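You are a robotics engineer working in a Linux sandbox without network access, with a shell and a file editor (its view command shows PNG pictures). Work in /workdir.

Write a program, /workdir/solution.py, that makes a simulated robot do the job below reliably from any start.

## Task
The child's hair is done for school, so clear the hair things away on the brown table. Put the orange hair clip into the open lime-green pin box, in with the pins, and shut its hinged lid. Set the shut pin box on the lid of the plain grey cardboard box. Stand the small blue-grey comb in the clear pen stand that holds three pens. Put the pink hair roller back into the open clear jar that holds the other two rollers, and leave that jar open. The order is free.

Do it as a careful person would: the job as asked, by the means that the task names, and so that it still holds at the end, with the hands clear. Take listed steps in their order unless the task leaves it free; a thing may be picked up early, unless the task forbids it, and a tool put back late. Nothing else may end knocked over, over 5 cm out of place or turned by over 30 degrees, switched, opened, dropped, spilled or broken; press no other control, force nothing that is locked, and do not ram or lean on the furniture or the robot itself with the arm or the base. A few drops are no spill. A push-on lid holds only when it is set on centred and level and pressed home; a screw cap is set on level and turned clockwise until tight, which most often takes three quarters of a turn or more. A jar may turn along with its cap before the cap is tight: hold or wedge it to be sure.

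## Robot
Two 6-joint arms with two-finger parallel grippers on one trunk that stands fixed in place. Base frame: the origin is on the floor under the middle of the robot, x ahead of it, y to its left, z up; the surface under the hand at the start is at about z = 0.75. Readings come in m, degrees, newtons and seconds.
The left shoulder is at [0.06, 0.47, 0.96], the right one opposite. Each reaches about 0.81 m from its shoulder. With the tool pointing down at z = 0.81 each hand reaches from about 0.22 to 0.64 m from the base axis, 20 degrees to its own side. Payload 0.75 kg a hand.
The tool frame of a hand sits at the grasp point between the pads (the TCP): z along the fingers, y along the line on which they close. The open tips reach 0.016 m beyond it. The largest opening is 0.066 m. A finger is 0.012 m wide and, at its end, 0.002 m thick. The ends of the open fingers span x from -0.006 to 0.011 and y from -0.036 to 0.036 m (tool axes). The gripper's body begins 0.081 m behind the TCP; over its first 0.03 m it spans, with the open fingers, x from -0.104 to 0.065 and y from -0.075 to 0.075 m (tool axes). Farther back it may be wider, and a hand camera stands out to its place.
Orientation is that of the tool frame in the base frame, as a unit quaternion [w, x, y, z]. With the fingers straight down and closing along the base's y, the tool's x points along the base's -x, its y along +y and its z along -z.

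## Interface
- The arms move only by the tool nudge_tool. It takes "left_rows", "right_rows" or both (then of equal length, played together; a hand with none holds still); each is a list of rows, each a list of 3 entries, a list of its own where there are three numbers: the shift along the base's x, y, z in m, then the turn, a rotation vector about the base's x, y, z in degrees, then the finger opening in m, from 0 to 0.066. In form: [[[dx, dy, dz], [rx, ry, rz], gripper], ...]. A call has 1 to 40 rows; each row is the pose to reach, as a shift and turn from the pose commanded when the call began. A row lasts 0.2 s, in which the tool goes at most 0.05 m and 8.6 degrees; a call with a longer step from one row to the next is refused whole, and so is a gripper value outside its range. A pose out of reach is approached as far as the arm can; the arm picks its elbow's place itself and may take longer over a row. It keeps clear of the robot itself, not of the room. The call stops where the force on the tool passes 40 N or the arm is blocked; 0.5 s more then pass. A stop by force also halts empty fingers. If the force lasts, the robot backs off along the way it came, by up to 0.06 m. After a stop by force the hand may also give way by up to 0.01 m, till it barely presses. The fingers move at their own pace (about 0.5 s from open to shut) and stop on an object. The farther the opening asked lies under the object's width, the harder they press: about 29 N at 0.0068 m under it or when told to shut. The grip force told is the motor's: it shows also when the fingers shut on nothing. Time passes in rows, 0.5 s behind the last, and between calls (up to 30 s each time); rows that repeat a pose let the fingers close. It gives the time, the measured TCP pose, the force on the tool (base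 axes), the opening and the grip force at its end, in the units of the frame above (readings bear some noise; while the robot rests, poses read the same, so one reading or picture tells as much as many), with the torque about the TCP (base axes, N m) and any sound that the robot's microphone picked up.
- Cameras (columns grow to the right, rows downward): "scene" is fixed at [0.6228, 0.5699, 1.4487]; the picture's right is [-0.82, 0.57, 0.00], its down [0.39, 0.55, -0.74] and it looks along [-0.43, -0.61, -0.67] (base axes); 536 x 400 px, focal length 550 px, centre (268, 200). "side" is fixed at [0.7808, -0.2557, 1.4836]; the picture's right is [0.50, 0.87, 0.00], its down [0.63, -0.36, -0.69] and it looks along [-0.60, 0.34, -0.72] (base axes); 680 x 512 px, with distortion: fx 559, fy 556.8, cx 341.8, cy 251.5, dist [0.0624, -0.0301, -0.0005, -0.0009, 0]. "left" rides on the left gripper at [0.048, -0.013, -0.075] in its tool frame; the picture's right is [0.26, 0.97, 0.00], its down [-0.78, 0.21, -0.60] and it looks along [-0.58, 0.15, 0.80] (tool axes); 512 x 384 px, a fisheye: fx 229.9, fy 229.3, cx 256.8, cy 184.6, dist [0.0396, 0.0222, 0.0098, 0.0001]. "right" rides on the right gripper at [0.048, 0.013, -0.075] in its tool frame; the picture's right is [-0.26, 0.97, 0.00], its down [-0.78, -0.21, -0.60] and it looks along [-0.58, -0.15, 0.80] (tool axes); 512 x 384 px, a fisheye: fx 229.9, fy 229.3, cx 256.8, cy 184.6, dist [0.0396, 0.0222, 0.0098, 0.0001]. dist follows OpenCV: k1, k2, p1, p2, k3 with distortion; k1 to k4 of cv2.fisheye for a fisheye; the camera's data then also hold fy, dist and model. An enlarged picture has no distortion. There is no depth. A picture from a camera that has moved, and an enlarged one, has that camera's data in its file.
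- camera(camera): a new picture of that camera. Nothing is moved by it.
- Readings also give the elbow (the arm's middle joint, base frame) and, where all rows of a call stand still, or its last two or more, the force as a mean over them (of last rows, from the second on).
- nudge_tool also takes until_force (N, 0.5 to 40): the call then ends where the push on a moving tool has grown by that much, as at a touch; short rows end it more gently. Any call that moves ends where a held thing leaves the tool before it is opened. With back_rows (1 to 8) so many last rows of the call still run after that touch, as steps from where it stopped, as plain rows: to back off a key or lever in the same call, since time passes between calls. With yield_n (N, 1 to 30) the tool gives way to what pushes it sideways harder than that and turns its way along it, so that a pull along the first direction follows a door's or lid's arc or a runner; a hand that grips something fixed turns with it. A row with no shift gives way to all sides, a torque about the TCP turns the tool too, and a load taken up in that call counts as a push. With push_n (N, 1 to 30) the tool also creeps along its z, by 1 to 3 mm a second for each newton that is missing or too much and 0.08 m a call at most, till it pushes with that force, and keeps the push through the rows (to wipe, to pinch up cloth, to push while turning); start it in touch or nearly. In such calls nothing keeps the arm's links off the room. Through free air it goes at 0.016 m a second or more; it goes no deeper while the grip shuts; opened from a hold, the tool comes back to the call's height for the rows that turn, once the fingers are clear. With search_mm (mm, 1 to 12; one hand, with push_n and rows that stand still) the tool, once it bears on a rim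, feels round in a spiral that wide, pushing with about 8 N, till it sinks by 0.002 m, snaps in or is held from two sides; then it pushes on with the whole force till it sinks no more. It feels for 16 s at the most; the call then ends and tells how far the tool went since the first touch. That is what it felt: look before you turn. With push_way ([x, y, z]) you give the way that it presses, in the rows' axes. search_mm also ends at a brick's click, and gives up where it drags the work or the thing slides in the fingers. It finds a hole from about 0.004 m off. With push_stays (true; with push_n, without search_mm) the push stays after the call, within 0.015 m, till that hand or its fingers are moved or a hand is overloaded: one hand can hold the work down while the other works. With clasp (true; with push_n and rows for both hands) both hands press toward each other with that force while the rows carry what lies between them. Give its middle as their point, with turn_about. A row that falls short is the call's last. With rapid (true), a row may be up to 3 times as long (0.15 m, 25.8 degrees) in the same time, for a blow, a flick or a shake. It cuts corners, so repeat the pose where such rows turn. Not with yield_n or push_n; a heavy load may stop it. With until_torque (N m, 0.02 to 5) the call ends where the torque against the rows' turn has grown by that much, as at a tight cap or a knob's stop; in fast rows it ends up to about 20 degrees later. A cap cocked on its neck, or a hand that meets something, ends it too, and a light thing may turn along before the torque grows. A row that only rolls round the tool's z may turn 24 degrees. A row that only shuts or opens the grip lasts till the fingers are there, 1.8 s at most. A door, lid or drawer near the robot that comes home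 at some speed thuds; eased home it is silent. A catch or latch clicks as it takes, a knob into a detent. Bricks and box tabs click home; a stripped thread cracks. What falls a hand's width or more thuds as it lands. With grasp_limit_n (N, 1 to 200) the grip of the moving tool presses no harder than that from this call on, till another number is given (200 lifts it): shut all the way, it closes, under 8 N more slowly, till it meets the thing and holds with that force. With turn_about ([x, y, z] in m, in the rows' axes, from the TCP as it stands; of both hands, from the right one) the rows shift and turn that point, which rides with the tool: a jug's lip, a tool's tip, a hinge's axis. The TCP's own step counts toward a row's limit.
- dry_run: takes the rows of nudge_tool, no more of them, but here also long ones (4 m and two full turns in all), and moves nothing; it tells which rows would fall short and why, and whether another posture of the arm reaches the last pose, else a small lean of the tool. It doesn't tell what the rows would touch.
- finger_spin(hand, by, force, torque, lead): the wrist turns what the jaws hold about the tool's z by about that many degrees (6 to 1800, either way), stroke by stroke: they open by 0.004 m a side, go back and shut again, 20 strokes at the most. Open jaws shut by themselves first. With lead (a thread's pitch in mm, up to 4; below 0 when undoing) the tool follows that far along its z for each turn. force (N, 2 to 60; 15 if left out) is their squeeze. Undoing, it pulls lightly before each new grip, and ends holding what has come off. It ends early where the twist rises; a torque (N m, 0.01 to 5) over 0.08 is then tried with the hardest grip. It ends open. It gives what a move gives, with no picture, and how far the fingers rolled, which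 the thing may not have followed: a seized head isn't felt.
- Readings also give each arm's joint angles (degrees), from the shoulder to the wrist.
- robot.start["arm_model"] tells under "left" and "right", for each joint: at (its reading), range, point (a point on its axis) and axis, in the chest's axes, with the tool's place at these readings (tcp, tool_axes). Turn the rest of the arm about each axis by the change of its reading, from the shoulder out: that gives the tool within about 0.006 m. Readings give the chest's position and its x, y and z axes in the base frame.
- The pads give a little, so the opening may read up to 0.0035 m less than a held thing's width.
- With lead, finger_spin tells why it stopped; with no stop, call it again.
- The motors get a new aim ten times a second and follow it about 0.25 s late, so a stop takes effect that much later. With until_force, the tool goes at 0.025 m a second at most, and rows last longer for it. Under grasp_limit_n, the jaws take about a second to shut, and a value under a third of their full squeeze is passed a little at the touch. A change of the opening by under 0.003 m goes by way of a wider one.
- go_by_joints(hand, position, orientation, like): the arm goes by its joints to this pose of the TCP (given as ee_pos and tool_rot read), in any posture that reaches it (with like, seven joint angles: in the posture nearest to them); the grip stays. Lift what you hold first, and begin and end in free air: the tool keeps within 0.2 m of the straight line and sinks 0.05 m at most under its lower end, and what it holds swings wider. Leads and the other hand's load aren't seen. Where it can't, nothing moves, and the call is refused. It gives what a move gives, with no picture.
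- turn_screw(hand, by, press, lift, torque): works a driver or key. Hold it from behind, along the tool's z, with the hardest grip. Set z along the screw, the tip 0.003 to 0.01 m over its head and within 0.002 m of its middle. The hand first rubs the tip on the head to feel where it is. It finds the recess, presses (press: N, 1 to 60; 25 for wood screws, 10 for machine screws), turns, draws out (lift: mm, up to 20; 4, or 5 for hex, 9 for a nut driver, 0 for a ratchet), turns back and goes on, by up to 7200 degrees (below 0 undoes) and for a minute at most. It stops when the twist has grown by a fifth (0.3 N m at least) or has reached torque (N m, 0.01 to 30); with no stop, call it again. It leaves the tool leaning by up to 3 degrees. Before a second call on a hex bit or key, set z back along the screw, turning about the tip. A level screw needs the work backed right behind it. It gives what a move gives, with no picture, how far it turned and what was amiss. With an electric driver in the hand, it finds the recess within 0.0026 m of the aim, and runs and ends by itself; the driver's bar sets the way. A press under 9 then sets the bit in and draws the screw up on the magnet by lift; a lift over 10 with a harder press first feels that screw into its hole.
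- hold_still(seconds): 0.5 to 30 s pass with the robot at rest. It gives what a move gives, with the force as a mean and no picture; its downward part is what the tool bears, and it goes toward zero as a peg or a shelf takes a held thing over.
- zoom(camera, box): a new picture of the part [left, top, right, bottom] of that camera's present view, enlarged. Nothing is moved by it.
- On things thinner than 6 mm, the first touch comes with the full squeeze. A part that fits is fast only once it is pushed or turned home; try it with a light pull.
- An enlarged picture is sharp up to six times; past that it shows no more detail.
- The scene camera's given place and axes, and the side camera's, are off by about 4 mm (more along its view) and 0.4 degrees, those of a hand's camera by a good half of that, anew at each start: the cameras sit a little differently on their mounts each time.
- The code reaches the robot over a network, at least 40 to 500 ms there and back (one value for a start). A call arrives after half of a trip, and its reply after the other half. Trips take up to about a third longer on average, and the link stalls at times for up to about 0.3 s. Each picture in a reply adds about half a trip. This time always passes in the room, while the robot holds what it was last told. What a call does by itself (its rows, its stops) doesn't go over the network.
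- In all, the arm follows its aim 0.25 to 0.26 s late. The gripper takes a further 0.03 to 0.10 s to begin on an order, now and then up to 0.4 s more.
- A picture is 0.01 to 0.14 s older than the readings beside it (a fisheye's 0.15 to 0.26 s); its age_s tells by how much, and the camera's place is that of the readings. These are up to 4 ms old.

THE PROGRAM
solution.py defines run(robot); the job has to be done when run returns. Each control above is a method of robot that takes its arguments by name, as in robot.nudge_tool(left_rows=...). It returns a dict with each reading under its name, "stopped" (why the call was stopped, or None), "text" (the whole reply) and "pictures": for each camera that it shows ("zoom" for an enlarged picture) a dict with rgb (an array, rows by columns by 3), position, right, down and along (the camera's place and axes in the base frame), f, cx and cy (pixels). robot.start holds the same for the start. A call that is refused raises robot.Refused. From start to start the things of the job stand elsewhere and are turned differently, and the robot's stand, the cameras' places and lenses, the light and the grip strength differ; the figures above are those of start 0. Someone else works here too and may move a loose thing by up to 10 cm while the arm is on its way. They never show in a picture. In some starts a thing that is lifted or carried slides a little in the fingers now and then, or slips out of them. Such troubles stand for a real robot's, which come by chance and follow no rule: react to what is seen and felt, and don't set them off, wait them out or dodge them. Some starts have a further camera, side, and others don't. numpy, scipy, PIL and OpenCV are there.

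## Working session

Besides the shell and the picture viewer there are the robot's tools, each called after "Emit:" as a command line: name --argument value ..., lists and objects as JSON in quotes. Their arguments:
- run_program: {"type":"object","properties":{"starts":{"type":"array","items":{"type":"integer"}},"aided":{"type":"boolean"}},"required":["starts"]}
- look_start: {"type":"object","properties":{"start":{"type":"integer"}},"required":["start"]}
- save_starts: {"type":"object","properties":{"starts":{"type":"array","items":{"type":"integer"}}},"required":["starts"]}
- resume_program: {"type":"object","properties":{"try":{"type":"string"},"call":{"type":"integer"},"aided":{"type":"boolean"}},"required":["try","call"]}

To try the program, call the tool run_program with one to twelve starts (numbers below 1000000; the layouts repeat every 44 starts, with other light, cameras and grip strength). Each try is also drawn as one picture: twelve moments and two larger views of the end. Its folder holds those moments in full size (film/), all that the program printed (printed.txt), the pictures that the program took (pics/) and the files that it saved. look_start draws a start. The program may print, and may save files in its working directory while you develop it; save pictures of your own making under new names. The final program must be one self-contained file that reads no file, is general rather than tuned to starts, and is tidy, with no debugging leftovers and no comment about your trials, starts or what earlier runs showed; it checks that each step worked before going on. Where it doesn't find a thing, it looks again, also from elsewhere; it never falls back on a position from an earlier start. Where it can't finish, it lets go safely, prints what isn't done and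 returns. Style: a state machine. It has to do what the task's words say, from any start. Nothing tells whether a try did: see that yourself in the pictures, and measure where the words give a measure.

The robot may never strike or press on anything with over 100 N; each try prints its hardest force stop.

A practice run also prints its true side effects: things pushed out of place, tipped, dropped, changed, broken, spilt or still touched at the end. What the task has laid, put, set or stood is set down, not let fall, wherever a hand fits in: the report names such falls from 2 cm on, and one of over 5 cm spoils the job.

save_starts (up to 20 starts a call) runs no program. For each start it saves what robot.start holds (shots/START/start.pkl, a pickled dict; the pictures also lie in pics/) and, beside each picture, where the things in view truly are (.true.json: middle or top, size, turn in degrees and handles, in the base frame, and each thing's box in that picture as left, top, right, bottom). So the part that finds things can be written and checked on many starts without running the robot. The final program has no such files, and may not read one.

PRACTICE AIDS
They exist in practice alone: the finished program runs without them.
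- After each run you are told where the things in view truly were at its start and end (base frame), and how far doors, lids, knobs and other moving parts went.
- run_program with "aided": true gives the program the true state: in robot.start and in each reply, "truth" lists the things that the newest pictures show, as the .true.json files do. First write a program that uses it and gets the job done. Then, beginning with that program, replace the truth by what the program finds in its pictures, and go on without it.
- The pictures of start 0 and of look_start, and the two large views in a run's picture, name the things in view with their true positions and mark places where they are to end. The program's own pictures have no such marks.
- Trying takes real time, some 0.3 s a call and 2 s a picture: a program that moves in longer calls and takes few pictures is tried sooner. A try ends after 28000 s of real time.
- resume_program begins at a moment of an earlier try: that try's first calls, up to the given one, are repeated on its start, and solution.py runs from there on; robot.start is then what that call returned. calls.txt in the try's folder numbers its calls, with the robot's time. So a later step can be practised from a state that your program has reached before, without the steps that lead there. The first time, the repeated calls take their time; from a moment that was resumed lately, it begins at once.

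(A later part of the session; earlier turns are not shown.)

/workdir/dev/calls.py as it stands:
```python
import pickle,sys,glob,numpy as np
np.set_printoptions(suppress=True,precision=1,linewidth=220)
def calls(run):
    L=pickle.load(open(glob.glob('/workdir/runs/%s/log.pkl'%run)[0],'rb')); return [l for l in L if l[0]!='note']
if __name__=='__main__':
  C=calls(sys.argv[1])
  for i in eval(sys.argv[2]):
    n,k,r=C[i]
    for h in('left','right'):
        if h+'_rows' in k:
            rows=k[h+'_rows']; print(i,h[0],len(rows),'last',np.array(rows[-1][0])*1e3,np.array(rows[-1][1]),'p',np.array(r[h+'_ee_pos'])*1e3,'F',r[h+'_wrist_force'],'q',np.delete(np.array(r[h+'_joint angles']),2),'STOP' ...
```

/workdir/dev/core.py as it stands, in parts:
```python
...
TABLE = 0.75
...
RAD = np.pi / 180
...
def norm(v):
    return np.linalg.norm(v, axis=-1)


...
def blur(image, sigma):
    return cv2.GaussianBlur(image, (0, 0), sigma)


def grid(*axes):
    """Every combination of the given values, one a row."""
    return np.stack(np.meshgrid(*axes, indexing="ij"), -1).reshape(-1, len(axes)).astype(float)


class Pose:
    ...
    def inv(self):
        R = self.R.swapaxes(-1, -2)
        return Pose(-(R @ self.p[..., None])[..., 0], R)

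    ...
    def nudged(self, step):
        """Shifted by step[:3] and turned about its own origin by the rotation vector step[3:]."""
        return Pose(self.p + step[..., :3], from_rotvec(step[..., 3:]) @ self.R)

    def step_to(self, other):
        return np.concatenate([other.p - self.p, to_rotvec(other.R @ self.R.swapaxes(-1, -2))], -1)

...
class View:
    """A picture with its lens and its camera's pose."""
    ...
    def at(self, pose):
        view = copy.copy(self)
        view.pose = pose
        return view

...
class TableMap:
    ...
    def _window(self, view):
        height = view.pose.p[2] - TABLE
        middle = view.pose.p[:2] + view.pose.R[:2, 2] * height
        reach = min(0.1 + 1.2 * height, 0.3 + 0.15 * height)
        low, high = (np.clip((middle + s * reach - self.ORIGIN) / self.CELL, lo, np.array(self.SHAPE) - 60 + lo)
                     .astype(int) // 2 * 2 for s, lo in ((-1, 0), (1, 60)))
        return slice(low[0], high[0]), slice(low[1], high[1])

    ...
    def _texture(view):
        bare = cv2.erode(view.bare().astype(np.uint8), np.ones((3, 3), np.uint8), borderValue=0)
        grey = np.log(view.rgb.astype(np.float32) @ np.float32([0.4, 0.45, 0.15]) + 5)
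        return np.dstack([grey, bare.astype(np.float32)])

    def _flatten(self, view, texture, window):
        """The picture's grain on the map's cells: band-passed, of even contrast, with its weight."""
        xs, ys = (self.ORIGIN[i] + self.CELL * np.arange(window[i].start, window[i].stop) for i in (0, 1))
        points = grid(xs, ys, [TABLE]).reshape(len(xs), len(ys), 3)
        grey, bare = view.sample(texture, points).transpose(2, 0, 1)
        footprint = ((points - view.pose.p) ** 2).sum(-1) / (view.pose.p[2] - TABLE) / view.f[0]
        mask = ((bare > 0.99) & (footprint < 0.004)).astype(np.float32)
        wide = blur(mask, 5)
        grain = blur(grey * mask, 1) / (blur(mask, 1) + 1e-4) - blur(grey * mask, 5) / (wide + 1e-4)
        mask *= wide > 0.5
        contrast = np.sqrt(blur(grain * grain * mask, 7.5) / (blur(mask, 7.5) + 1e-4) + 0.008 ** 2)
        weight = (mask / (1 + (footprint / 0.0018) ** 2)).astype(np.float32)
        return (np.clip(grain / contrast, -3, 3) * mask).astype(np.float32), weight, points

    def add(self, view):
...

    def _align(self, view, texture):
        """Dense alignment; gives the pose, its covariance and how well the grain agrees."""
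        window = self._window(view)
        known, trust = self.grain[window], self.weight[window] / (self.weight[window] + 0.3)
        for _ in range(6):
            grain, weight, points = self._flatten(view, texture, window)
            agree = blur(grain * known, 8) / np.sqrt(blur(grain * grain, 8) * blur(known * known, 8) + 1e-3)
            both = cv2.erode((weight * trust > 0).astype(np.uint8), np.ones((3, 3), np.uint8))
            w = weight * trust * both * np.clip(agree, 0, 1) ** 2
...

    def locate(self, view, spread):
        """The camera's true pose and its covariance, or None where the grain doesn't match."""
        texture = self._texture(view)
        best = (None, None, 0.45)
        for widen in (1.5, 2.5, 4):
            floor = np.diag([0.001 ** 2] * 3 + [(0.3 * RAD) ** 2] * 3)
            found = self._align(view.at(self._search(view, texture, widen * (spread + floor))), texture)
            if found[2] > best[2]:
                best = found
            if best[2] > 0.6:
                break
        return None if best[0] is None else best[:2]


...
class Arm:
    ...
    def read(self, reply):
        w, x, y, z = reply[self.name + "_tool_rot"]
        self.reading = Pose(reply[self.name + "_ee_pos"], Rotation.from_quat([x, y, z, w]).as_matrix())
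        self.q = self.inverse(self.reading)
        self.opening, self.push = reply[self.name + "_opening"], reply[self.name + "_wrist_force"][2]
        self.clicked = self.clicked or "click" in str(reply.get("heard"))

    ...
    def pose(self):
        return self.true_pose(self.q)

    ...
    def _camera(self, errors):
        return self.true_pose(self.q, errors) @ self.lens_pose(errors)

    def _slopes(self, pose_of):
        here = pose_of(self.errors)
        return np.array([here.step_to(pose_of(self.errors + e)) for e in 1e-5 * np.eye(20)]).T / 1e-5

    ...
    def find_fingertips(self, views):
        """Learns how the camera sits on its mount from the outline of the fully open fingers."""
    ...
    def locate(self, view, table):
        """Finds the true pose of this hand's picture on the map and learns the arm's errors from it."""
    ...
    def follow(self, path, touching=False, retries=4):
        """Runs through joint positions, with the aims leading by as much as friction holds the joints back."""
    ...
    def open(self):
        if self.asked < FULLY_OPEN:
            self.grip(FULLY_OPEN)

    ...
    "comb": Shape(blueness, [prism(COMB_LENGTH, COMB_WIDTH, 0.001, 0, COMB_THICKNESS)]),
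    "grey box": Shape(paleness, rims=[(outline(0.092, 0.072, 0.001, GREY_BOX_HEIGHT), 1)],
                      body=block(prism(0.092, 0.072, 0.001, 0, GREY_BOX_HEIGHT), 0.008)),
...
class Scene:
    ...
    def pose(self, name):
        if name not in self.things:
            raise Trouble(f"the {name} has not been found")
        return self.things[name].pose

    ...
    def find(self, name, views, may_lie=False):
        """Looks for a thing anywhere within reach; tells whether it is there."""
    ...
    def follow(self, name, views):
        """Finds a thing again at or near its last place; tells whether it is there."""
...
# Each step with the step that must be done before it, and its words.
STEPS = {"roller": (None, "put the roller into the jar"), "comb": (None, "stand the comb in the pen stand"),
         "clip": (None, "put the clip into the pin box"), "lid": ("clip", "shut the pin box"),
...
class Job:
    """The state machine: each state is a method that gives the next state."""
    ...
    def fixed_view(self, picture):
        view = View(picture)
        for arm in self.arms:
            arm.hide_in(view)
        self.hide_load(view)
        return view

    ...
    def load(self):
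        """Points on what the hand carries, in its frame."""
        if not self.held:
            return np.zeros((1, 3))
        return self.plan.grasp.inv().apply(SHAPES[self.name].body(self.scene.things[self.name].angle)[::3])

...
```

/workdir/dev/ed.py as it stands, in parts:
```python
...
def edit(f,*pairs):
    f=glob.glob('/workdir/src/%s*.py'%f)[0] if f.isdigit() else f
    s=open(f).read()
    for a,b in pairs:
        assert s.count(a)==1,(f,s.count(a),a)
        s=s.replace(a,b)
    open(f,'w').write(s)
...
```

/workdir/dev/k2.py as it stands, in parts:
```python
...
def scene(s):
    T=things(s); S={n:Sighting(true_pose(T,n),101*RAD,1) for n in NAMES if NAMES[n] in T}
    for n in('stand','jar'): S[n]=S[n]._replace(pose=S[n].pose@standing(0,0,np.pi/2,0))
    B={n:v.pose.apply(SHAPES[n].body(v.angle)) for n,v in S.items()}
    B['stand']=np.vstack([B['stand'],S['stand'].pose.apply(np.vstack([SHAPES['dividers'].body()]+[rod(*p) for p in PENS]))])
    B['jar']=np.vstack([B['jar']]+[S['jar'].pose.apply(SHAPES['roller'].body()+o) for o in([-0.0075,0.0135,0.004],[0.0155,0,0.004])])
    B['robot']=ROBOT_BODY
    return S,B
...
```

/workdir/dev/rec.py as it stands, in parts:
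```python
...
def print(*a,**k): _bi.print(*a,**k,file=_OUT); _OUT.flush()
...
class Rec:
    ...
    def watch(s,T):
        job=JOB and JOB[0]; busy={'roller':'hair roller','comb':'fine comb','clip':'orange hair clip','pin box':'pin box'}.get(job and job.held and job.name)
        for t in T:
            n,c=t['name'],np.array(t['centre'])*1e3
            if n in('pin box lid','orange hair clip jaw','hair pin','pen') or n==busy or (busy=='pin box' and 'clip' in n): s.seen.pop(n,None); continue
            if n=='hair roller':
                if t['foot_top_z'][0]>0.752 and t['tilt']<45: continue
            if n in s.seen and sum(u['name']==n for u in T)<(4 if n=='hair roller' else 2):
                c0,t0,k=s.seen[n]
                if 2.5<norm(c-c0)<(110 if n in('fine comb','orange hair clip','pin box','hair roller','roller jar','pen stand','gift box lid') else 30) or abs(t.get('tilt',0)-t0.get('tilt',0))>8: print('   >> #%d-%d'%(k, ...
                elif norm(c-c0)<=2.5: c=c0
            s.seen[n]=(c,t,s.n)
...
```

```bash
cd /workdir/dev && cat > /tmp/q2.py <<'E'
import sys; sys.path.insert(0,'/workdir/dev')
from calls import *
import cv2
n=0;m=0
for d in sorted(glob.glob('/workdir/runs/03[4-9]*')+glob.glob('/workdir/runs/04[2-5]*')):
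    try: C=calls(d.split('/')[-1])
    except Exception as e: continue
    P=C[0][2]['pictures']; n+=1; m+='side' in P
    fp={c:round(1e3*np.sum((np.array(P[c]['position'])-[.43,.05,.75])**2)/(P[c]['position'][2]-.75)/P[c]['f'],1) for c in('scene','side') if c in P}
    if fp['scene']>2.7 or 'side' not in P: print(d[14:],fp)
    if d.endswith('045_start119'):
        im=[cv2.imdecode(P[c]['rgb'],1)[...,::-1] for c in('scene','side')]
        cv2.imwrite('/workdir/v/a.png',np.hstack([cv2.resize(i,(i.shape[1]*400//i.shape[0],400)) for i in im]))
        print([(i,n,k) for i,(n,k,r) in enumerate(C[:26]) if n=='camera'])
print(n,m)
E
python3 /tmp/q2.py; cat build.py; sed -n 1,100p x_trace.py | cut -c1-200
```

```text
034_start25 {'scene': np.float64(4.2), 'side': np.float64(3.4)}
034_start28 {'scene': np.float64(3.7), 'side': np.float64(2.2)}
034_start31 {'scene': np.float64(3.0), 'side': np.float64(2.1)}
034_start32 {'scene': np.float64(3.2), 'side': np.float64(2.1)}
034_start34 {'scene': np.float64(3.4), 'side': np.float64(3.8)}
034_start36 {'scene': np.float64(3.5), 'side': np.float64(2.0)}
035_start41 {'scene': np.float64(4.3), 'side': np.float64(2.2)}
036_start28 {'scene': np.float64(3.7), 'side': np.float64(2.2)}
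039_start63 {'scene': np.float64(3.0), 'side': np.float64(1.9)}
039_start64 {'scene': np.float64(2.8), 'side': np.float64(3.2)}
039_start65 {'scene': np.float64(3.0), 'side': np.float64(1.5)}
039_start68 {'scene': np.float64(4.3), 'side': np.float64(2.9)}
042_start92 {'scene': np.float64(3.8), 'side': np.float64(2.5)}
042_start95 {'scene': np.float64(4.4), 'side': np.float64(2.2)}
044_start112 {'scene': np.float64(2.9), 'side': np.float64(2.4)}
044_start113 {'scene': np.float64(3.3), 'side': np.float64(2.2)}
044_start114 {'scene': np.float64(2.8), 'side': np.float64(2.3)}
045_start119 {'scene': np.float64(4.4), 'side': np.float64(3.7)}
[(3, 'camera', {'camera': 'scene'}), (6, 'camera', {'camera': 'right'}), (8, 'camera', {'camera': 'right'}), (10, 'camera', {'camera': 'right'}), (12, 'camera', {'camera': 'right'}), (14, 'camera', {'camera': 'left'}), (16, 'camera', {'camera': 'left'}), (18, 'camera', {'camera': 'left'}), (20, 'camera', {'camera': 'left'}), (22, 'camera', {'camera': 'left'}), (25, 'camera', {'camera': 'left'})]
045_start121 {'scene': np.float64(2.8), 'side': np.float64(2.0)}
045_start123 {'scene': np.float64(3.6), 'side': np.float64(2.4)}
045_start124 {'scene': np.float64(4.0), 'side': np.float64(2.4)}
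66 66
import glob,sys
# usage: build.py [extra dev files...]   -> /workdir/solution.py ; with no extras gives the clean program
parts=[open(f).read() for f in sorted(glob.glob('/workdir/src/[0-9]*.py'))]
core=''.join(parts).rstrip()+'\n'
open('/workdir/dev/core.py','w').write(core)
extra=''.join('\n\n'+open('/workdir/dev/'+f).read() for f in sys.argv[1:])
open('/workdir/solution.py','w').write(core+extra)
# development only: traces the job
import time as _t
def _tr(cls,name,after):
    f=getattr(cls,name)
    def g(self,*a,**k):
        t0=_t.process_time(); r=f(self,*a,**k); after(self,r,_t.process_time()-t0,*a); return r
    g.__name__=name; setattr(cls,name,g)
def _pp(P): return (np.array(P.p),np.array(P.R))
def _hd(H): z=H.R[:,2]; return '(%.0f,%.0f,%.0f) tilt %.0f az %.0f cam %s'%(*((H.p-TABLE*UP)*1e3),np.arccos(-z[2])/RAD,np.arctan2(z[1],z[0])/RAD,'up' if H.R[2,0]>0 else 'dn')
JOB=[]; JOBSTATE=['']; VERBOSE=False
for _n in('survey','choose','pick','deliver','shut','drag','verify','recover','set_down','finish'):
    def _mk(n,f):
        def g(self):
            JOB[:]=[self]; JOBSTATE[0]=n; _snap(self,n); print('==',n,self.name,'call',self.robot.n); note('state',name=n,thing=self.name,holder=self.holder)
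            if n=='recover' and self.tries['trouble']>=STOP_AT: return None
            r=f(self)
            if n=='choose' and r!=self.finish:
                p=self.plan; print('  plan',self.step,self.name,'->',self.holder,p.arm.name,'%.1f'%p.cost,*([_hd(self.scene.pose(self.name)@p.grasp),'=>',_hd(p.place@p.grasp)] if p.grasp is not None e
            if n=='survey': print('  ',' | '.join('%s (%.0f,%.0f) %.0f° q%.2f'%(k,*v.pose.p[:2]*1e3,v.pose.yaw/RAD,v.quality) for k,v in self.scene.things.items())); note('scene',points=np.float32(sel
            return r
        g.__name__=n; return g
    setattr(Job,_n,_mk(_n,getattr(Job,_n)))
STOP_AT=11
def _look(self,v,dt):
    note('view',name='%s'%self.name,hand=self.arm.name,pose=_pp(v.pose),tool=_pp(self.arm.pose),ok=v.located,hidden=np.packbits(v.hidden),held=self.held and _pp(self.plan.grasp),n=self.robot.n,opening
         things={k:(_pp(s.pose),s.angle) for k,s in self.scene.things.items()})
    if not v.located or max(MATCH)<0.52: print('  look',self.robot.n,v.located,'%.2f'%max(MATCH))
    if VERBOSE or (norm(JUMP[0][:3])>0.003 and self.tries['survey'] and self.name and JOBSTATE[0] in('pick','deliver','shut')): print('  jump #%d'%self.robot.n,JUMP[0][:3]*1e3,JUMP[0][3:]/RAD,'m%.2f'%
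    MATCH.clear()
MATCH=[]; JUMP=[]
_al=Arm.locate
def _locate(self,view,table):
    q=self.inverse(view.pose @ (TIPS @ self.mount).inv()); b=self.true_pose(q); r=_al(self,view,table); d=b.step_to(self.pose); JUMP[:]=[d,b]; return r
Arm.locate=_locate
_tr(TableMap,'_align',lambda s,r,dt,*a:MATCH.append(r[2]))
_tr(Job,'look',_look)
_ff=Scene.follow
def _follow(self,name,views):
    b=self.things[name]; r=_ff(self,name,views); s=self.things[name]; d=b.pose.step_to(s.pose)
    print('  follow',name,'#%d'%JOB[0].robot.n,'' if r else 'LOST',d[:2]*1e3,'%.1f° q%.2f'%(d[5]/RAD,s.quality),'lid %.1f'%(s.angle/RAD) if name=='pin box' else ''); return r
Scene.follow=_follow
_ch=Job.check_hold
def _check(self,view):
    look=self.held.look; SL.clear(); r=_ch(self,view)
    d=Pose().step_to(best_of(SL[1:]).pose@look.inv())
    print('  hold #%d'%self.robot.n,'' if r else 'SLID','%.1f'%(self.arm.opening*1e3),'q',*['%.2f'%s.quality for s in SL],d[:3]*1e3,'%.1f°'%(d[4]/RAD)); return r
SL=[]
_tr(Job,'sight_load',lambda s,r,dt,*a:SL.append(r))
_cf=Scene.confirm
def _confirm(self,name,view):
    b=self.things[name]; s=self.refit(name,[view],b); r=_cf(self,name,view); print('  confirm',name,r,(s.pose.p-b.pose.p)[:2]*1e3,'q%.2f'%s.quality); return r
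Scene.confirm=_confirm
_tr(Scene,'is_stowed',lambda s,r,dt,n,v:print('  stowed',n,r,*([(s.pose(HOLDERS[n]).inv()@s.pose(n)).p*1e3,'q%.2f'%s.things[n].quality] if n in s.things and n in('clip','pin box') else [])))
_tr(Arm,'touch_down',lambda s,r,dt,h,f:print('  touch #%d'%s.robot.n,r,'z %.1f'%((s.pose.p[2]-TABLE)*1e3),'F',s.push))
Job.check_hold=_check
_tr(Job,'lower',lambda s,r,dt,hand,rise,*a:print('  lowered #%d'%s.robot.n,'err',(s.arm.pose.p-hand.p)*1e3,'%.1f°'%(norm(s.arm.pose.step_to(hand)[3:])/RAD)))
_tr(Job,'plan_placing',lambda s,r,dt:print('  placing',s.holder,_hd(s.plan.place@s.plan.grasp),*(['rel',(s.scene.pose(s.holder).inv()@s.plan.place).p*1e3] if s.holder else []),'%.1fs'%dt))
_tr(Arm,'grip',lambda s,r,dt,o,*f:o==0 and not f and print('  grip #%d'%s.robot.n,'%.1f'%(r*1e3),'z %.1f'%((s.pose.p[2]-TABLE)*1e3)))
_tr(Scene,'study_jar',lambda s,r,dt,v:print('  rings',r,np.ravel([c.mean(0)[:2]*1e3 for c in np.split(s.contents['jar'],r)]) if r>=2 else ''))

import pickle as _p, os as _os
class _P(_p.Pickler):
    def persistent_id(s,o):
        if isinstance(o,type) and globals().get(o.__name__) is o and o.__name__ not in('Counter',): return o.__name__
        if JOB and o is JOB[0].robot: return 'robot'
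        if isinstance(o,Shape): return 'shape:'+[k for k in SHAPES if SHAPES[k] is o][0]
        if JOB and o is JOB[0].scene.table and s.lean: return 'table'
class _U(_p.Unpickler):
    def persistent_load(s,n): return s.given[n] if n in s.given else SHAPES[n[6:]] if n.startswith('shape:') else globals()[n]
def _dump(o,f,lean):
    with open(f,'wb') as h: p=_P(h); p.lean=lean; p.dump(o)
def _load(f,**given):
    u=_U(open(f,'rb')); u.given=given; return u.load()
def _snap(job,state):
    k=job.tries['survey']
    if not _os.path.exists('table%d.pkl'%k): _dump(job.scene.table,'table%d.pkl'%k,False)
    _dump((job,state,k),'snap%d_%s.pkl'%(job.robot.n,state),True)
RESUME=None
def restore(robot,run,call,state):
    import glob; d='/workdir/runs/'+run
    job,state,k=_load('%s/snap%d_%s.pkl'%(d,call,state),robot=robot,table=None); job.held=getattr(job,'held',None); job.scene.latched=getattr(job.scene,'latched','lid' in job.done); job.scene.table=_l
    return job
def drive(job,state,until=None):
    while state and job.tries['trouble']<2*MOST_TROUBLES:
        try: state=state()
        except (Trouble,job.robot.Refused) as t: print('Trouble:',t); state=job.recover
        if until and until(job,state): break
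def true(robot,*names):
    return ' '.join('%s %s'%(t['name'],np.array(t['centre'])*1e3) for t in robot.truth or [] if t['name'] in names)
```

View /workdir/v/a.png

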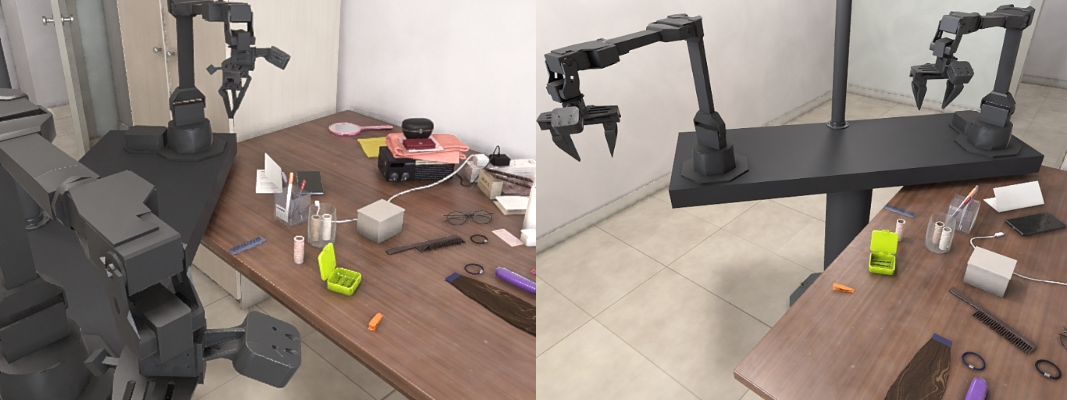

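```bash
cd /workdir/dev && cat > /tmp/e.py <<'E'
import sys; sys.path.insert(0,'/workdir/dev')
from ed import *
src=open('/workdir/src/20_view.py').read()
a=src.index('    def _align(self, view, texture):'); b=src.index('    def locate(self, view, spread):')
edit('20',(src[a:b],'''    def _equations(self, grain, known, weight, points, eyes):
        """The normal equations for the moves of the cameras at these places that make two top views agree."""
        agree = blur(grain * known, 8) / np.sqrt(blur(grain * grain, 8) * blur(known * known, 8) + 1e-3)
        w = weight * cv2.erode(np.uint8(weight > 0), np.ones((3, 3), np.uint8)) * np.clip(agree, 0, 1) ** 2
        use = w > 0.01
        use[1::2] = False

        def slopes(image):
            (gx, gy), columns = (g[use] / self.CELL for g in np.gradient(image)), []
            for sign, d in zip((1, -1), points[use] - np.array(eyes)[:, None]):
                g = sign * np.stack([gx, gy, -(gx * d[:, 0] + gy * d[:, 1]) / d[:, 2]], -1)
                columns += [g, np.cross(d, g)]
            return np.hstack(columns)

        A, B, w = slopes(known), slopes(grain), w[use][:, None] / 4 * (use.sum() >= 1000)
        H = (A * w).T @ B
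        return (H + H.T) / 2, ((A + B) / 2 * w).T @ (grain - known)[use]

    def _align(self, view, texture):
        """Dense alignment; gives the pose, its covariance and how well the grain agrees."""
        window = self._window(view)
        known, trust = self.grain[window], self.weight[window] / (self.weight[window] + 0.3)
        for _ in range(6):
            grain, weight, points = self._flatten(view, texture, window)
            H, pull = self._equations(grain, known, weight * trust, points, [view.pose.p])
            if np.linalg.eigvalsh(H)[0] <= 0:
                return view.pose, None, 0.0
            step = np.linalg.solve(H, pull)
            view = view.at(view.pose.nudged(step))
            if norm(step[:3]) < 2e-4 and norm(step[3:]) < 1e-3:
                break
        w = weight * (trust > 0.2)
        match = (grain * known * w).sum() / np.sqrt((grain * grain * w).sum() * (known * known * w).sum() + 1e-9)
        return view.pose, np.linalg.inv(H), match

    def adjust(self, views, expected, spread):
        """Moves all the cameras, from poses expected with this joint covariance, until their pictures agree."""
        x, y, width, height = cv2.boundingRect(self.top)
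        window, textures = np.s_[y:y + height, x:x + width], [self._texture(view) for view in views]
        top, points = cv2.erode(self.top, np.ones((7, 7), np.uint8))[window], self._cells(window)
        for _ in range(8):
            layers = [self._flatten(view, texture, window)[:2] for view, texture in zip(views, textures)]
            H = np.linalg.inv(spread)
            pull = H @ np.concatenate([view.pose.step_to(pose) for view, pose in zip(views, expected)])
            for (i, (grain, weight)), (j, (known, trust)) in itertools.combinations(enumerate(layers), 2):
                both = np.r_[6 * i:6 * i + 6, 6 * j:6 * j + 6]
                part, tug = self._equations(grain, known, top * weight * trust / (weight + trust + 1e-6), points,
                                            [views[i].pose.p, views[j].pose.p])
                H[np.ix_(both, both)] += part
                pull[both] += tug
            steps = np.linalg.solve(H, pull).reshape(-1, 6)
            for view, step in zip(views, steps):
                view.pose = view.pose.nudged(step)
            if np.abs(steps[:, :3]).max() < 0.0005:
                break

'''),
('''    def _flatten(self, view, texture, window):
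        """The picture's grain on the map's cells: band-passed, of even contrast, with its weight."""
        xs, ys = (self.ORIGIN[i] + self.CELL * np.arange(window[i].start, window[i].stop) for i in (0, 1))
        points = grid(xs, ys, [TABLE]).reshape(len(xs), len(ys), 3)
''','''    def _cells(self, window):
        xs, ys = (self.ORIGIN[i] + self.CELL * np.arange(window[i].start, window[i].stop) for i in (0, 1))
        return grid(xs, ys, [TABLE]).reshape(len(xs), len(ys), 3)

    def _flatten(self, view, texture, window):
        """The picture's grain on the map's cells: band-passed, of even contrast, with its weight."""
        points = self._cells(window)
'''))
E
python3 /tmp/e.py && python3 build.py x_trace.py rec.py
cat > ba.py <<'E'
# offline: replays the first survey's pictures, adjusts in several ways, and measures the map's scale against the truth
import sys,os,time,pickle; sys.path.insert(0,'/workdir/dev')
from calls import *
from core import *
from scipy.linalg import block_diag
NM={'pin box':'pin box','grey box':'gift box lid','jar':'roller jar','stand':'pen stand','comb':'fine comb','clip':'orange hair clip'}
def pic(p): return {**p,'rgb':cv2.imdecode(p['rgb'],1)}
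class R: pass
def setup(run):
    C=calls(run); r=R(); r.start={**C[0][2],'pictures':{c:pic(p) for c,p in C[0][2]['pictures'].items()}}
    job=Job(r); cams=[i for i,(n,k,_) in enumerate(C) if n=='camera'][:9]
    side=job.fixed_view(r.start['pictures']['side'])
    for a in job.arms: a.prior=a.errors,a.error_cov; a.own=[]
    views=[]
    for i in cams:
        c=C[i][1]['camera']; p=pic(C[i][2]['pictures'][c])
        if c=='scene':
            for a in job.arms: a.read(next(C[j][2] for j in range(i-1,-1,-1) if a.name+'_ee_pos' in C[j][2]))
            views.append(job.fixed_view(p)); job.scene.table.add(views[0]); continue
        a=job.arms[c=='right']; q0=a.q; a.read(C[i-1][2]); t=np.abs(a.q-q0)
        a.error_cov=a.error_cov.copy(); a.error_cov[range(6),range(6)]+=(0.12*RAD)**2*np.minimum(t/(15*RAD),3); a.error_cov[range(6,9),range(6,9)]+=0.0004**2*min(t.max()/(15*RAD),3)
        v=View(p); v.located=a.locate(v,job.scene.table); v.q=a.q; a.own.append(v)
        if v.located: job.scene.table.add(v); views.append(v)
        if len(a.own)==4: a.find_fingertips(a.own)
    T={t['name']:np.array(t['centre'][:2]) for t in C[0][2]['truth']}
    return job,views,side,T
def measure(job,views,T,things):
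    s=job.scene; s.things=dict(things); ok=[n for n in things if s.follow(n,views)]
    A=np.array([T[NM[n]] for n in ok if NM.get(n) in T]); B=np.array([s.pose(n).p[:2] for n in ok if NM.get(n) in T])
    a=(A-A.mean(0))@[1,1j]; b=(B-B.mean(0))@[1,1j]; k=np.vdot(a,b)/np.vdot(a,a)
    return 100*(abs(k)-1),1e3*np.sqrt(np.mean(np.abs(b-k*a)**2)),1e3*norm((B-A).mean(0)),np.mean([s.things[n].quality for n in ok])
def fixed_cov(v): z=v.pose.R[:,2]; return block_diag(0.004**2*np.eye(3)+0.005**2*np.outer(z,z),(0.4*RAD)**2*np.eye(3))
def kin(a,own):
    e0,P=a.errors,None
    keep=a.errors,a.error_cov; a.errors,a.error_cov=a.prior; a.find_fingertips(a.own); ep,P=a.errors,a.error_cov.copy(); a.errors,a.error_cov=keep
    J=[];E=[]
    for v in own:
        a.q=v.q; H=a._slopes(a._camera); E.append(a._camera(e0).nudged(H@(ep-e0))); J.append(H)
    D=np.diag(np.r_[[(0.12*RAD)**2]*6,[0.0004**2]*3,np.zeros(11)])*2
    Jv=np.vstack(J); return E,Jv@P@Jv.T+block_diag(*[h@D@h.T+np.diag([0.0005**2]*3+[(0.06*RAD)**2]*3) for h in J])
if __name__=='__main__':
  for run in sys.argv[2:]:
    t0=time.process_time(); job,views,side,T=setup(run)
    for n in NM: job.scene.find(n,views)
    things=dict(job.scene.things); out=['%-13s was %5.1f%% %.1f %2.0f q%.2f'%(run,*measure(job,views,T,things))]
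    hands=[[v for v in a.own if v.located] for a in job.arms]; K=[kin(a,h) for a,h in zip(job.arms,hands)]
    for mode in sys.argv[1].split(','):
        V=[views[0].at(views[0].pose)]+[v.at(v.pose) for h in hands for v in h]; E=[views[0].pose]; S=[fixed_cov(views[0])*(1 if 's' in mode else 100)]
        for (e,c),h in zip(K,hands):
            if 'k' in mode: E+=e; S.append(c)
            else: E+=[v.pose for v in h]; S.append(np.diag(np.tile([0.1**2]*3+[0.3**2]*3,len(h))))
        t1=time.process_time(); job.scene.table.adjust(V,E,block_diag(*S)); t1=time.process_time()-t1
        out.append('%s %5.1f%% %.1f %2.0f q%.2f (%.0fs)'%(mode,*measure(job,V,T,things),t1))
    print(' | '.join(out),flush=True)
E
export OMP_NUM_THREADS=1; (timeout 550 python3 ba.py s,k,sk 045_start119 034_start36 > /tmp/a1 2>&1 &) ; timeout 550 python3 ba.py s,k,sk 042_start95 042_start90 > /tmp/a2 2>&1; sleep 20; cat /tmp/a1 /tmp/a2
```

```text
045_start119  was   3.8% 2.6 19 q0.43 | s   0.1% 0.6  7 q0.48 (5s) | k  -0.4% 0.8  2 q0.46 (6s) | sk  -0.2% 0.6  5 q0.48 (5s)
034_start36   was  -1.4% 0.5  9 q0.48 | s  -1.5% 0.5  9 q0.48 (8s) | k  -0.1% 0.5  3 q0.46 (5s) | sk  -0.3% 0.5  2 q0.47 (5s)
042_start95   was  -0.7% 0.8  3 q0.50 | s  -0.8% 0.9  4 q0.50 (5s) | k  -0.3% 0.8  2 q0.50 (5s) | sk  -0.4% 0.7  3 q0.50 (4s)
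042_start90   was   0.8% 0.7 12 q0.45 | s   0.1% 1.0  7 q0.43 (6s) | k  -0.2% 0.4  1 q0.43 (6s) | sk  -0.2% 0.7  2 q0.45 (4s)
```

```bash
cd /workdir/dev; export OMP_NUM_THREADS=1; (timeout 570 python3 ba.py k,sk 034_start25 034_start26 034_start28 035_start23 035_start40 035_start41 039_start68 042_start92 044_start113 045_start124 > /tmp/a1 2>&1 &) ; timeout 560 python3 ba.py k,sk 034_start31 034_start34 035_start39 042_start88 043_start96 043_start97 044_start110 044_start111 045_start123 044_start114 > /tmp/a2 2>&1; sleep 10; cat /tmp/a1 /tmp/a2
```

```text
034_start25   was   0.0% 1.0  4 q0.48 | k  -0.2% 0.6  3 q0.47 (5s) | sk  -0.4% 0.6  3 q0.47 (3s)
034_start26   was  -1.4% 0.7  6 q0.46 | k  -0.1% 0.7  5 q0.44 (5s) | sk  -0.1% 0.6  2 q0.45 (3s)
034_start28   was   0.3% 0.6  5 q0.47 | k  -0.3% 0.7  1 q0.47 (5s) | sk  -0.2% 0.5  2 q0.46 (5s)
035_start23   was  -1.4% 0.6  9 q0.48 | k  -0.3% 0.5  0 q0.47 (5s) | sk  -0.3% 0.5  0 q0.47 (5s)
035_start40   was  -1.4% 0.5 13 q0.50 | k  -0.2% 0.7  7 q0.48 (4s) | sk  -0.1% 0.5  5 q0.48 (4s)
035_start41   was   0.3% 0.9  3 q0.51 | k  -0.1% 0.7  2 q0.51 (4s) | sk  -0.1% 0.9  1 q0.51 (4s)
039_start68   was   0.0% 0.6  1 q0.48 | k  -0.2% 0.6  2 q0.48 (4s) | sk  -0.2% 0.9  1 q0.48 (4s)
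042_start92   was  -0.3% 1.1  8 q0.47 | k  -0.1% 0.7  2 q0.46 (4s) | sk  -0.0% 0.7  3 q0.46 (4s)
044_start113  was  -1.3% 0.4  9 q0.49 | k  -0.3% 0.9  4 q0.47 (5s) | sk  -0.5% 0.5  1 q0.47 (3s)
045_start124  was   0.0% 0.5  4 q0.47 | k  -0.1% 0.4  3 q0.47 (4s) | sk  -0.1% 0.5  3 q0.47 (4s)
034_start31   was   0.5% 0.7  8 q0.49 | k  -0.2% 0.5  2 q0.49 (4s) | sk  -0.3% 0.5  3 q0.49 (4s)
034_start34   was   0.1% 0.7  8 q0.46 | k  -0.2% 0.5  3 q0.45 (3s) | sk   0.1% 0.4  5 q0.45 (3s)
035_start39   was  -1.3% 0.5  2 q0.49 | k  -0.1% 0.5  5 q0.48 (4s) | sk  -0.3% 0.6  4 q0.48 (4s)
042_start88   was  -0.4% 0.5  5 q0.48 | k  -0.1% 0.3  1 q0.48 (5s) | sk  -0.3% 0.5  2 q0.47 (5s)
043_start96   was  -0.8% 0.5  1 q0.51 | k  -0.3% 0.5  4 q0.51 (7s) | sk  -0.3% 0.4  4 q0.51 (7s)
043_start97   was  -0.2% 0.5  8 q0.48 | k  -0.3% 0.7  3 q0.45 (4s) | sk  -0.4% 0.7  2 q0.47 (4s)
044_start110  was   0.4% 0.3  5 q0.44 | k  -0.4% 0.4  0 q0.44 (6s) | sk  -0.3% 0.5  2 q0.44 (6s)
044_start111  was  -0.7% 0.8  6 q0.48 | k  -0.2% 0.6  1 q0.48 (7s) | sk  -0.2% 0.6  2 q0.47 (7s)
045_start123  was  -0.2% 0.6  9 q0.46 | k   0.1% 0.9  1 q0.42 (3s) | sk  -0.2% 0.7  1 q0.45 (3s)
044_start114  was  -1.2% 0.5  6 q0.48 | k  -0.3% 0.6  4 q0.47 (3s) | sk  -0.4% 0.5  4 q0.47 (3s)
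```

```bash
cd /workdir/dev && cat > /tmp/q3.py <<'E'
import sys; sys.path.insert(0,'/workdir/dev')
import pickle,glob,numpy as np,collections
S=collections.defaultdict(list)
for d in sorted(glob.glob('/workdir/runs/03[4-9]*')+glob.glob('/workdir/runs/04[2-5]*')):
    try: L=pickle.load(open(d+'/log.pkl','rb'))
    except Exception as e: continue
    st=None;n=-1
    for a,k,r in L:
        if a=='note':
            if k=='state': st=r
            continue
        n+=1
        if st and st['name']=='deliver' and a=='nudge_tool' and 'grasp_limit_n' in k:
            h='left' if 'left_rows' in k else 'right'; ask=k[h+'_rows'][-1][2]
            if ask>0: S[st['thing'],st['holder']].append((round(1e3*(ask-r[h+'_opening']),1),r[h+'_grip_force'],d[14:],n))
for k,v in S.items():
    v.sort(reverse=True); print(k,len(v),np.percentile([x[0] for x in v],[10,50,90]),v[:7])
E
python3 /tmp/q3.py
```

```text
('roller', 'jar') 71 [-0.3  0.1  2.2] [(3.6, 0.0, '039_start74', 91), (2.9, 0.0, '045_start119', 59), (2.6, 0.1, '035_start15', 53), (2.6, 0.0, '034_start34', 94), (2.4, 0.1, '042_start90', 54), (2.3, 0.0, '037_start42', 289), (2.2, 0.1, '034_start31', 55)]
('comb', 'stand') 66 [-0.3  0.1  0.3] [(0.5, 0.1, '043_start103', 90), (0.5, 0.1, '034_start29', 89), (0.4, 0.1, '044_start112', 126), (0.3, 0.2, '034_start32', 144), (0.3, 0.1, '044_start110', 89), (0.3, 0.1, '042_start95', 126), (0.3, 0.1, '034_start34', 129)]
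('clip', 'pin box') 69 [-0.22  0.    0.32] [(0.5, 0.2, '036_start12', 120), (0.5, 0.0, '045_start122', 211), (0.5, 0.0, '039_start60', 167), (0.5, 0.0, '036_start42', 168), (0.4, 0.2, '045_start119', 288), (0.4, 0.1, '043_start100', 128), (0.4, 0.0, '039_start61', 165)]
('pin box', None) 45 [-0.36  0.    0.16] [(0.6, 0.0, '039_start61', 128), (0.2, 0.1, '045_start118', 166), (0.2, 0.1, '044_start110', 124), (0.2, 0.0, '044_start115', 223), (0.2, 0.0, '034_start26', 176), (0.1, 0.1, '045_start119', 341), (0.1, 0.1, '044_start116', 216)]
('pin box', 'grey box') 65 [-0.2   0.    0.26] [(0.4, 0.0, '035_start43', 301), (0.3, 0.1, '042_start92', 255), (0.3, 0.1, '039_start65', 228), (0.3, 0.1, '038_start12', 364), (0.3, 0.0, '044_start116', 258), (0.3, 0.0, '044_start111', 230), (0.3, 0.0, '039_start74', 275)]
('roller', None) 39 [-0.3   0.    0.22] [(0.5, 0.1, '037_start42', 215), (0.5, 0.1, '034_start34', 52), (0.4, 0.1, '045_start122', 52), (0.3, 0.0, '042_start95', 51), (0.2, 0.1, '042_start92', 51), (0.2, 0.1, '037_start5', 44), (0.2, 0.1, '037_start12', 259)]
('clip', None) 2 [0.12 0.2  0.28] [(0.3, 0.1, '039_start63', 212), (0.1, 0.0, '036_start28', 282)]
```

```bash
cd /workdir; ls; ls dev src runs | head -100; wc -l src/*
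```

```text
dev
pics
runs
shots
solution.py
src
src_035
src_041
src_043
start0
v
dev:
__pycache__
a1.py
a2.py
a3.py
b1.py
ba.py
build.py
c1.py
calls.py
cam.py
cb.py
cc.py
cm.py
core.py
cu.py
cv.py
dims.py
dims2.py
e1.py
e2.py
e3.py
e4.py
e5.py
ed.py
ex.py
f1.py
f2.py
fin.py
fr.py
fr2.py
fr3.py
fr4.py
fs.py
fs2.py
fz.py
g1.py
g2.py
g3.py
jr.py
k1.py
k2.py
k3.py
k4.py
k5.py
k6.py
k7.py
kin.py
lg.py
loc.py
m1.py
mc.py
mc2.py
mem.py
p1.py
p2.py
pc.py
pins.py
prof.py
qs.py
rec.py
rel.py
reloc.py
rep.py
replay.py
s1.py
s10.py
s11.py
s12.py
s13.py
s2.py
s3.py
s4.py
s5.py
s6.py
s7.py
s8.py
s9.py
sb.py
sl.py
t1.py
t10.py
t11.py
t12.py
t2.py
t3.py
t4.py
t5.py
t6.py
t7.py
t8.py
t9.py
tt.py
util.py
v1.py
v2.py
v3.py
vw.py
x_body.py
x_close.py
   116 src/10_base.py
   270 src/20_view.py
   297 src/30_arm.py
   152 src/40_things.py
   174 src/50_sight.py
   323 src/60_plan.py
   209 src/70_scene.py
   505 src/80_job.py
  2046 total
```

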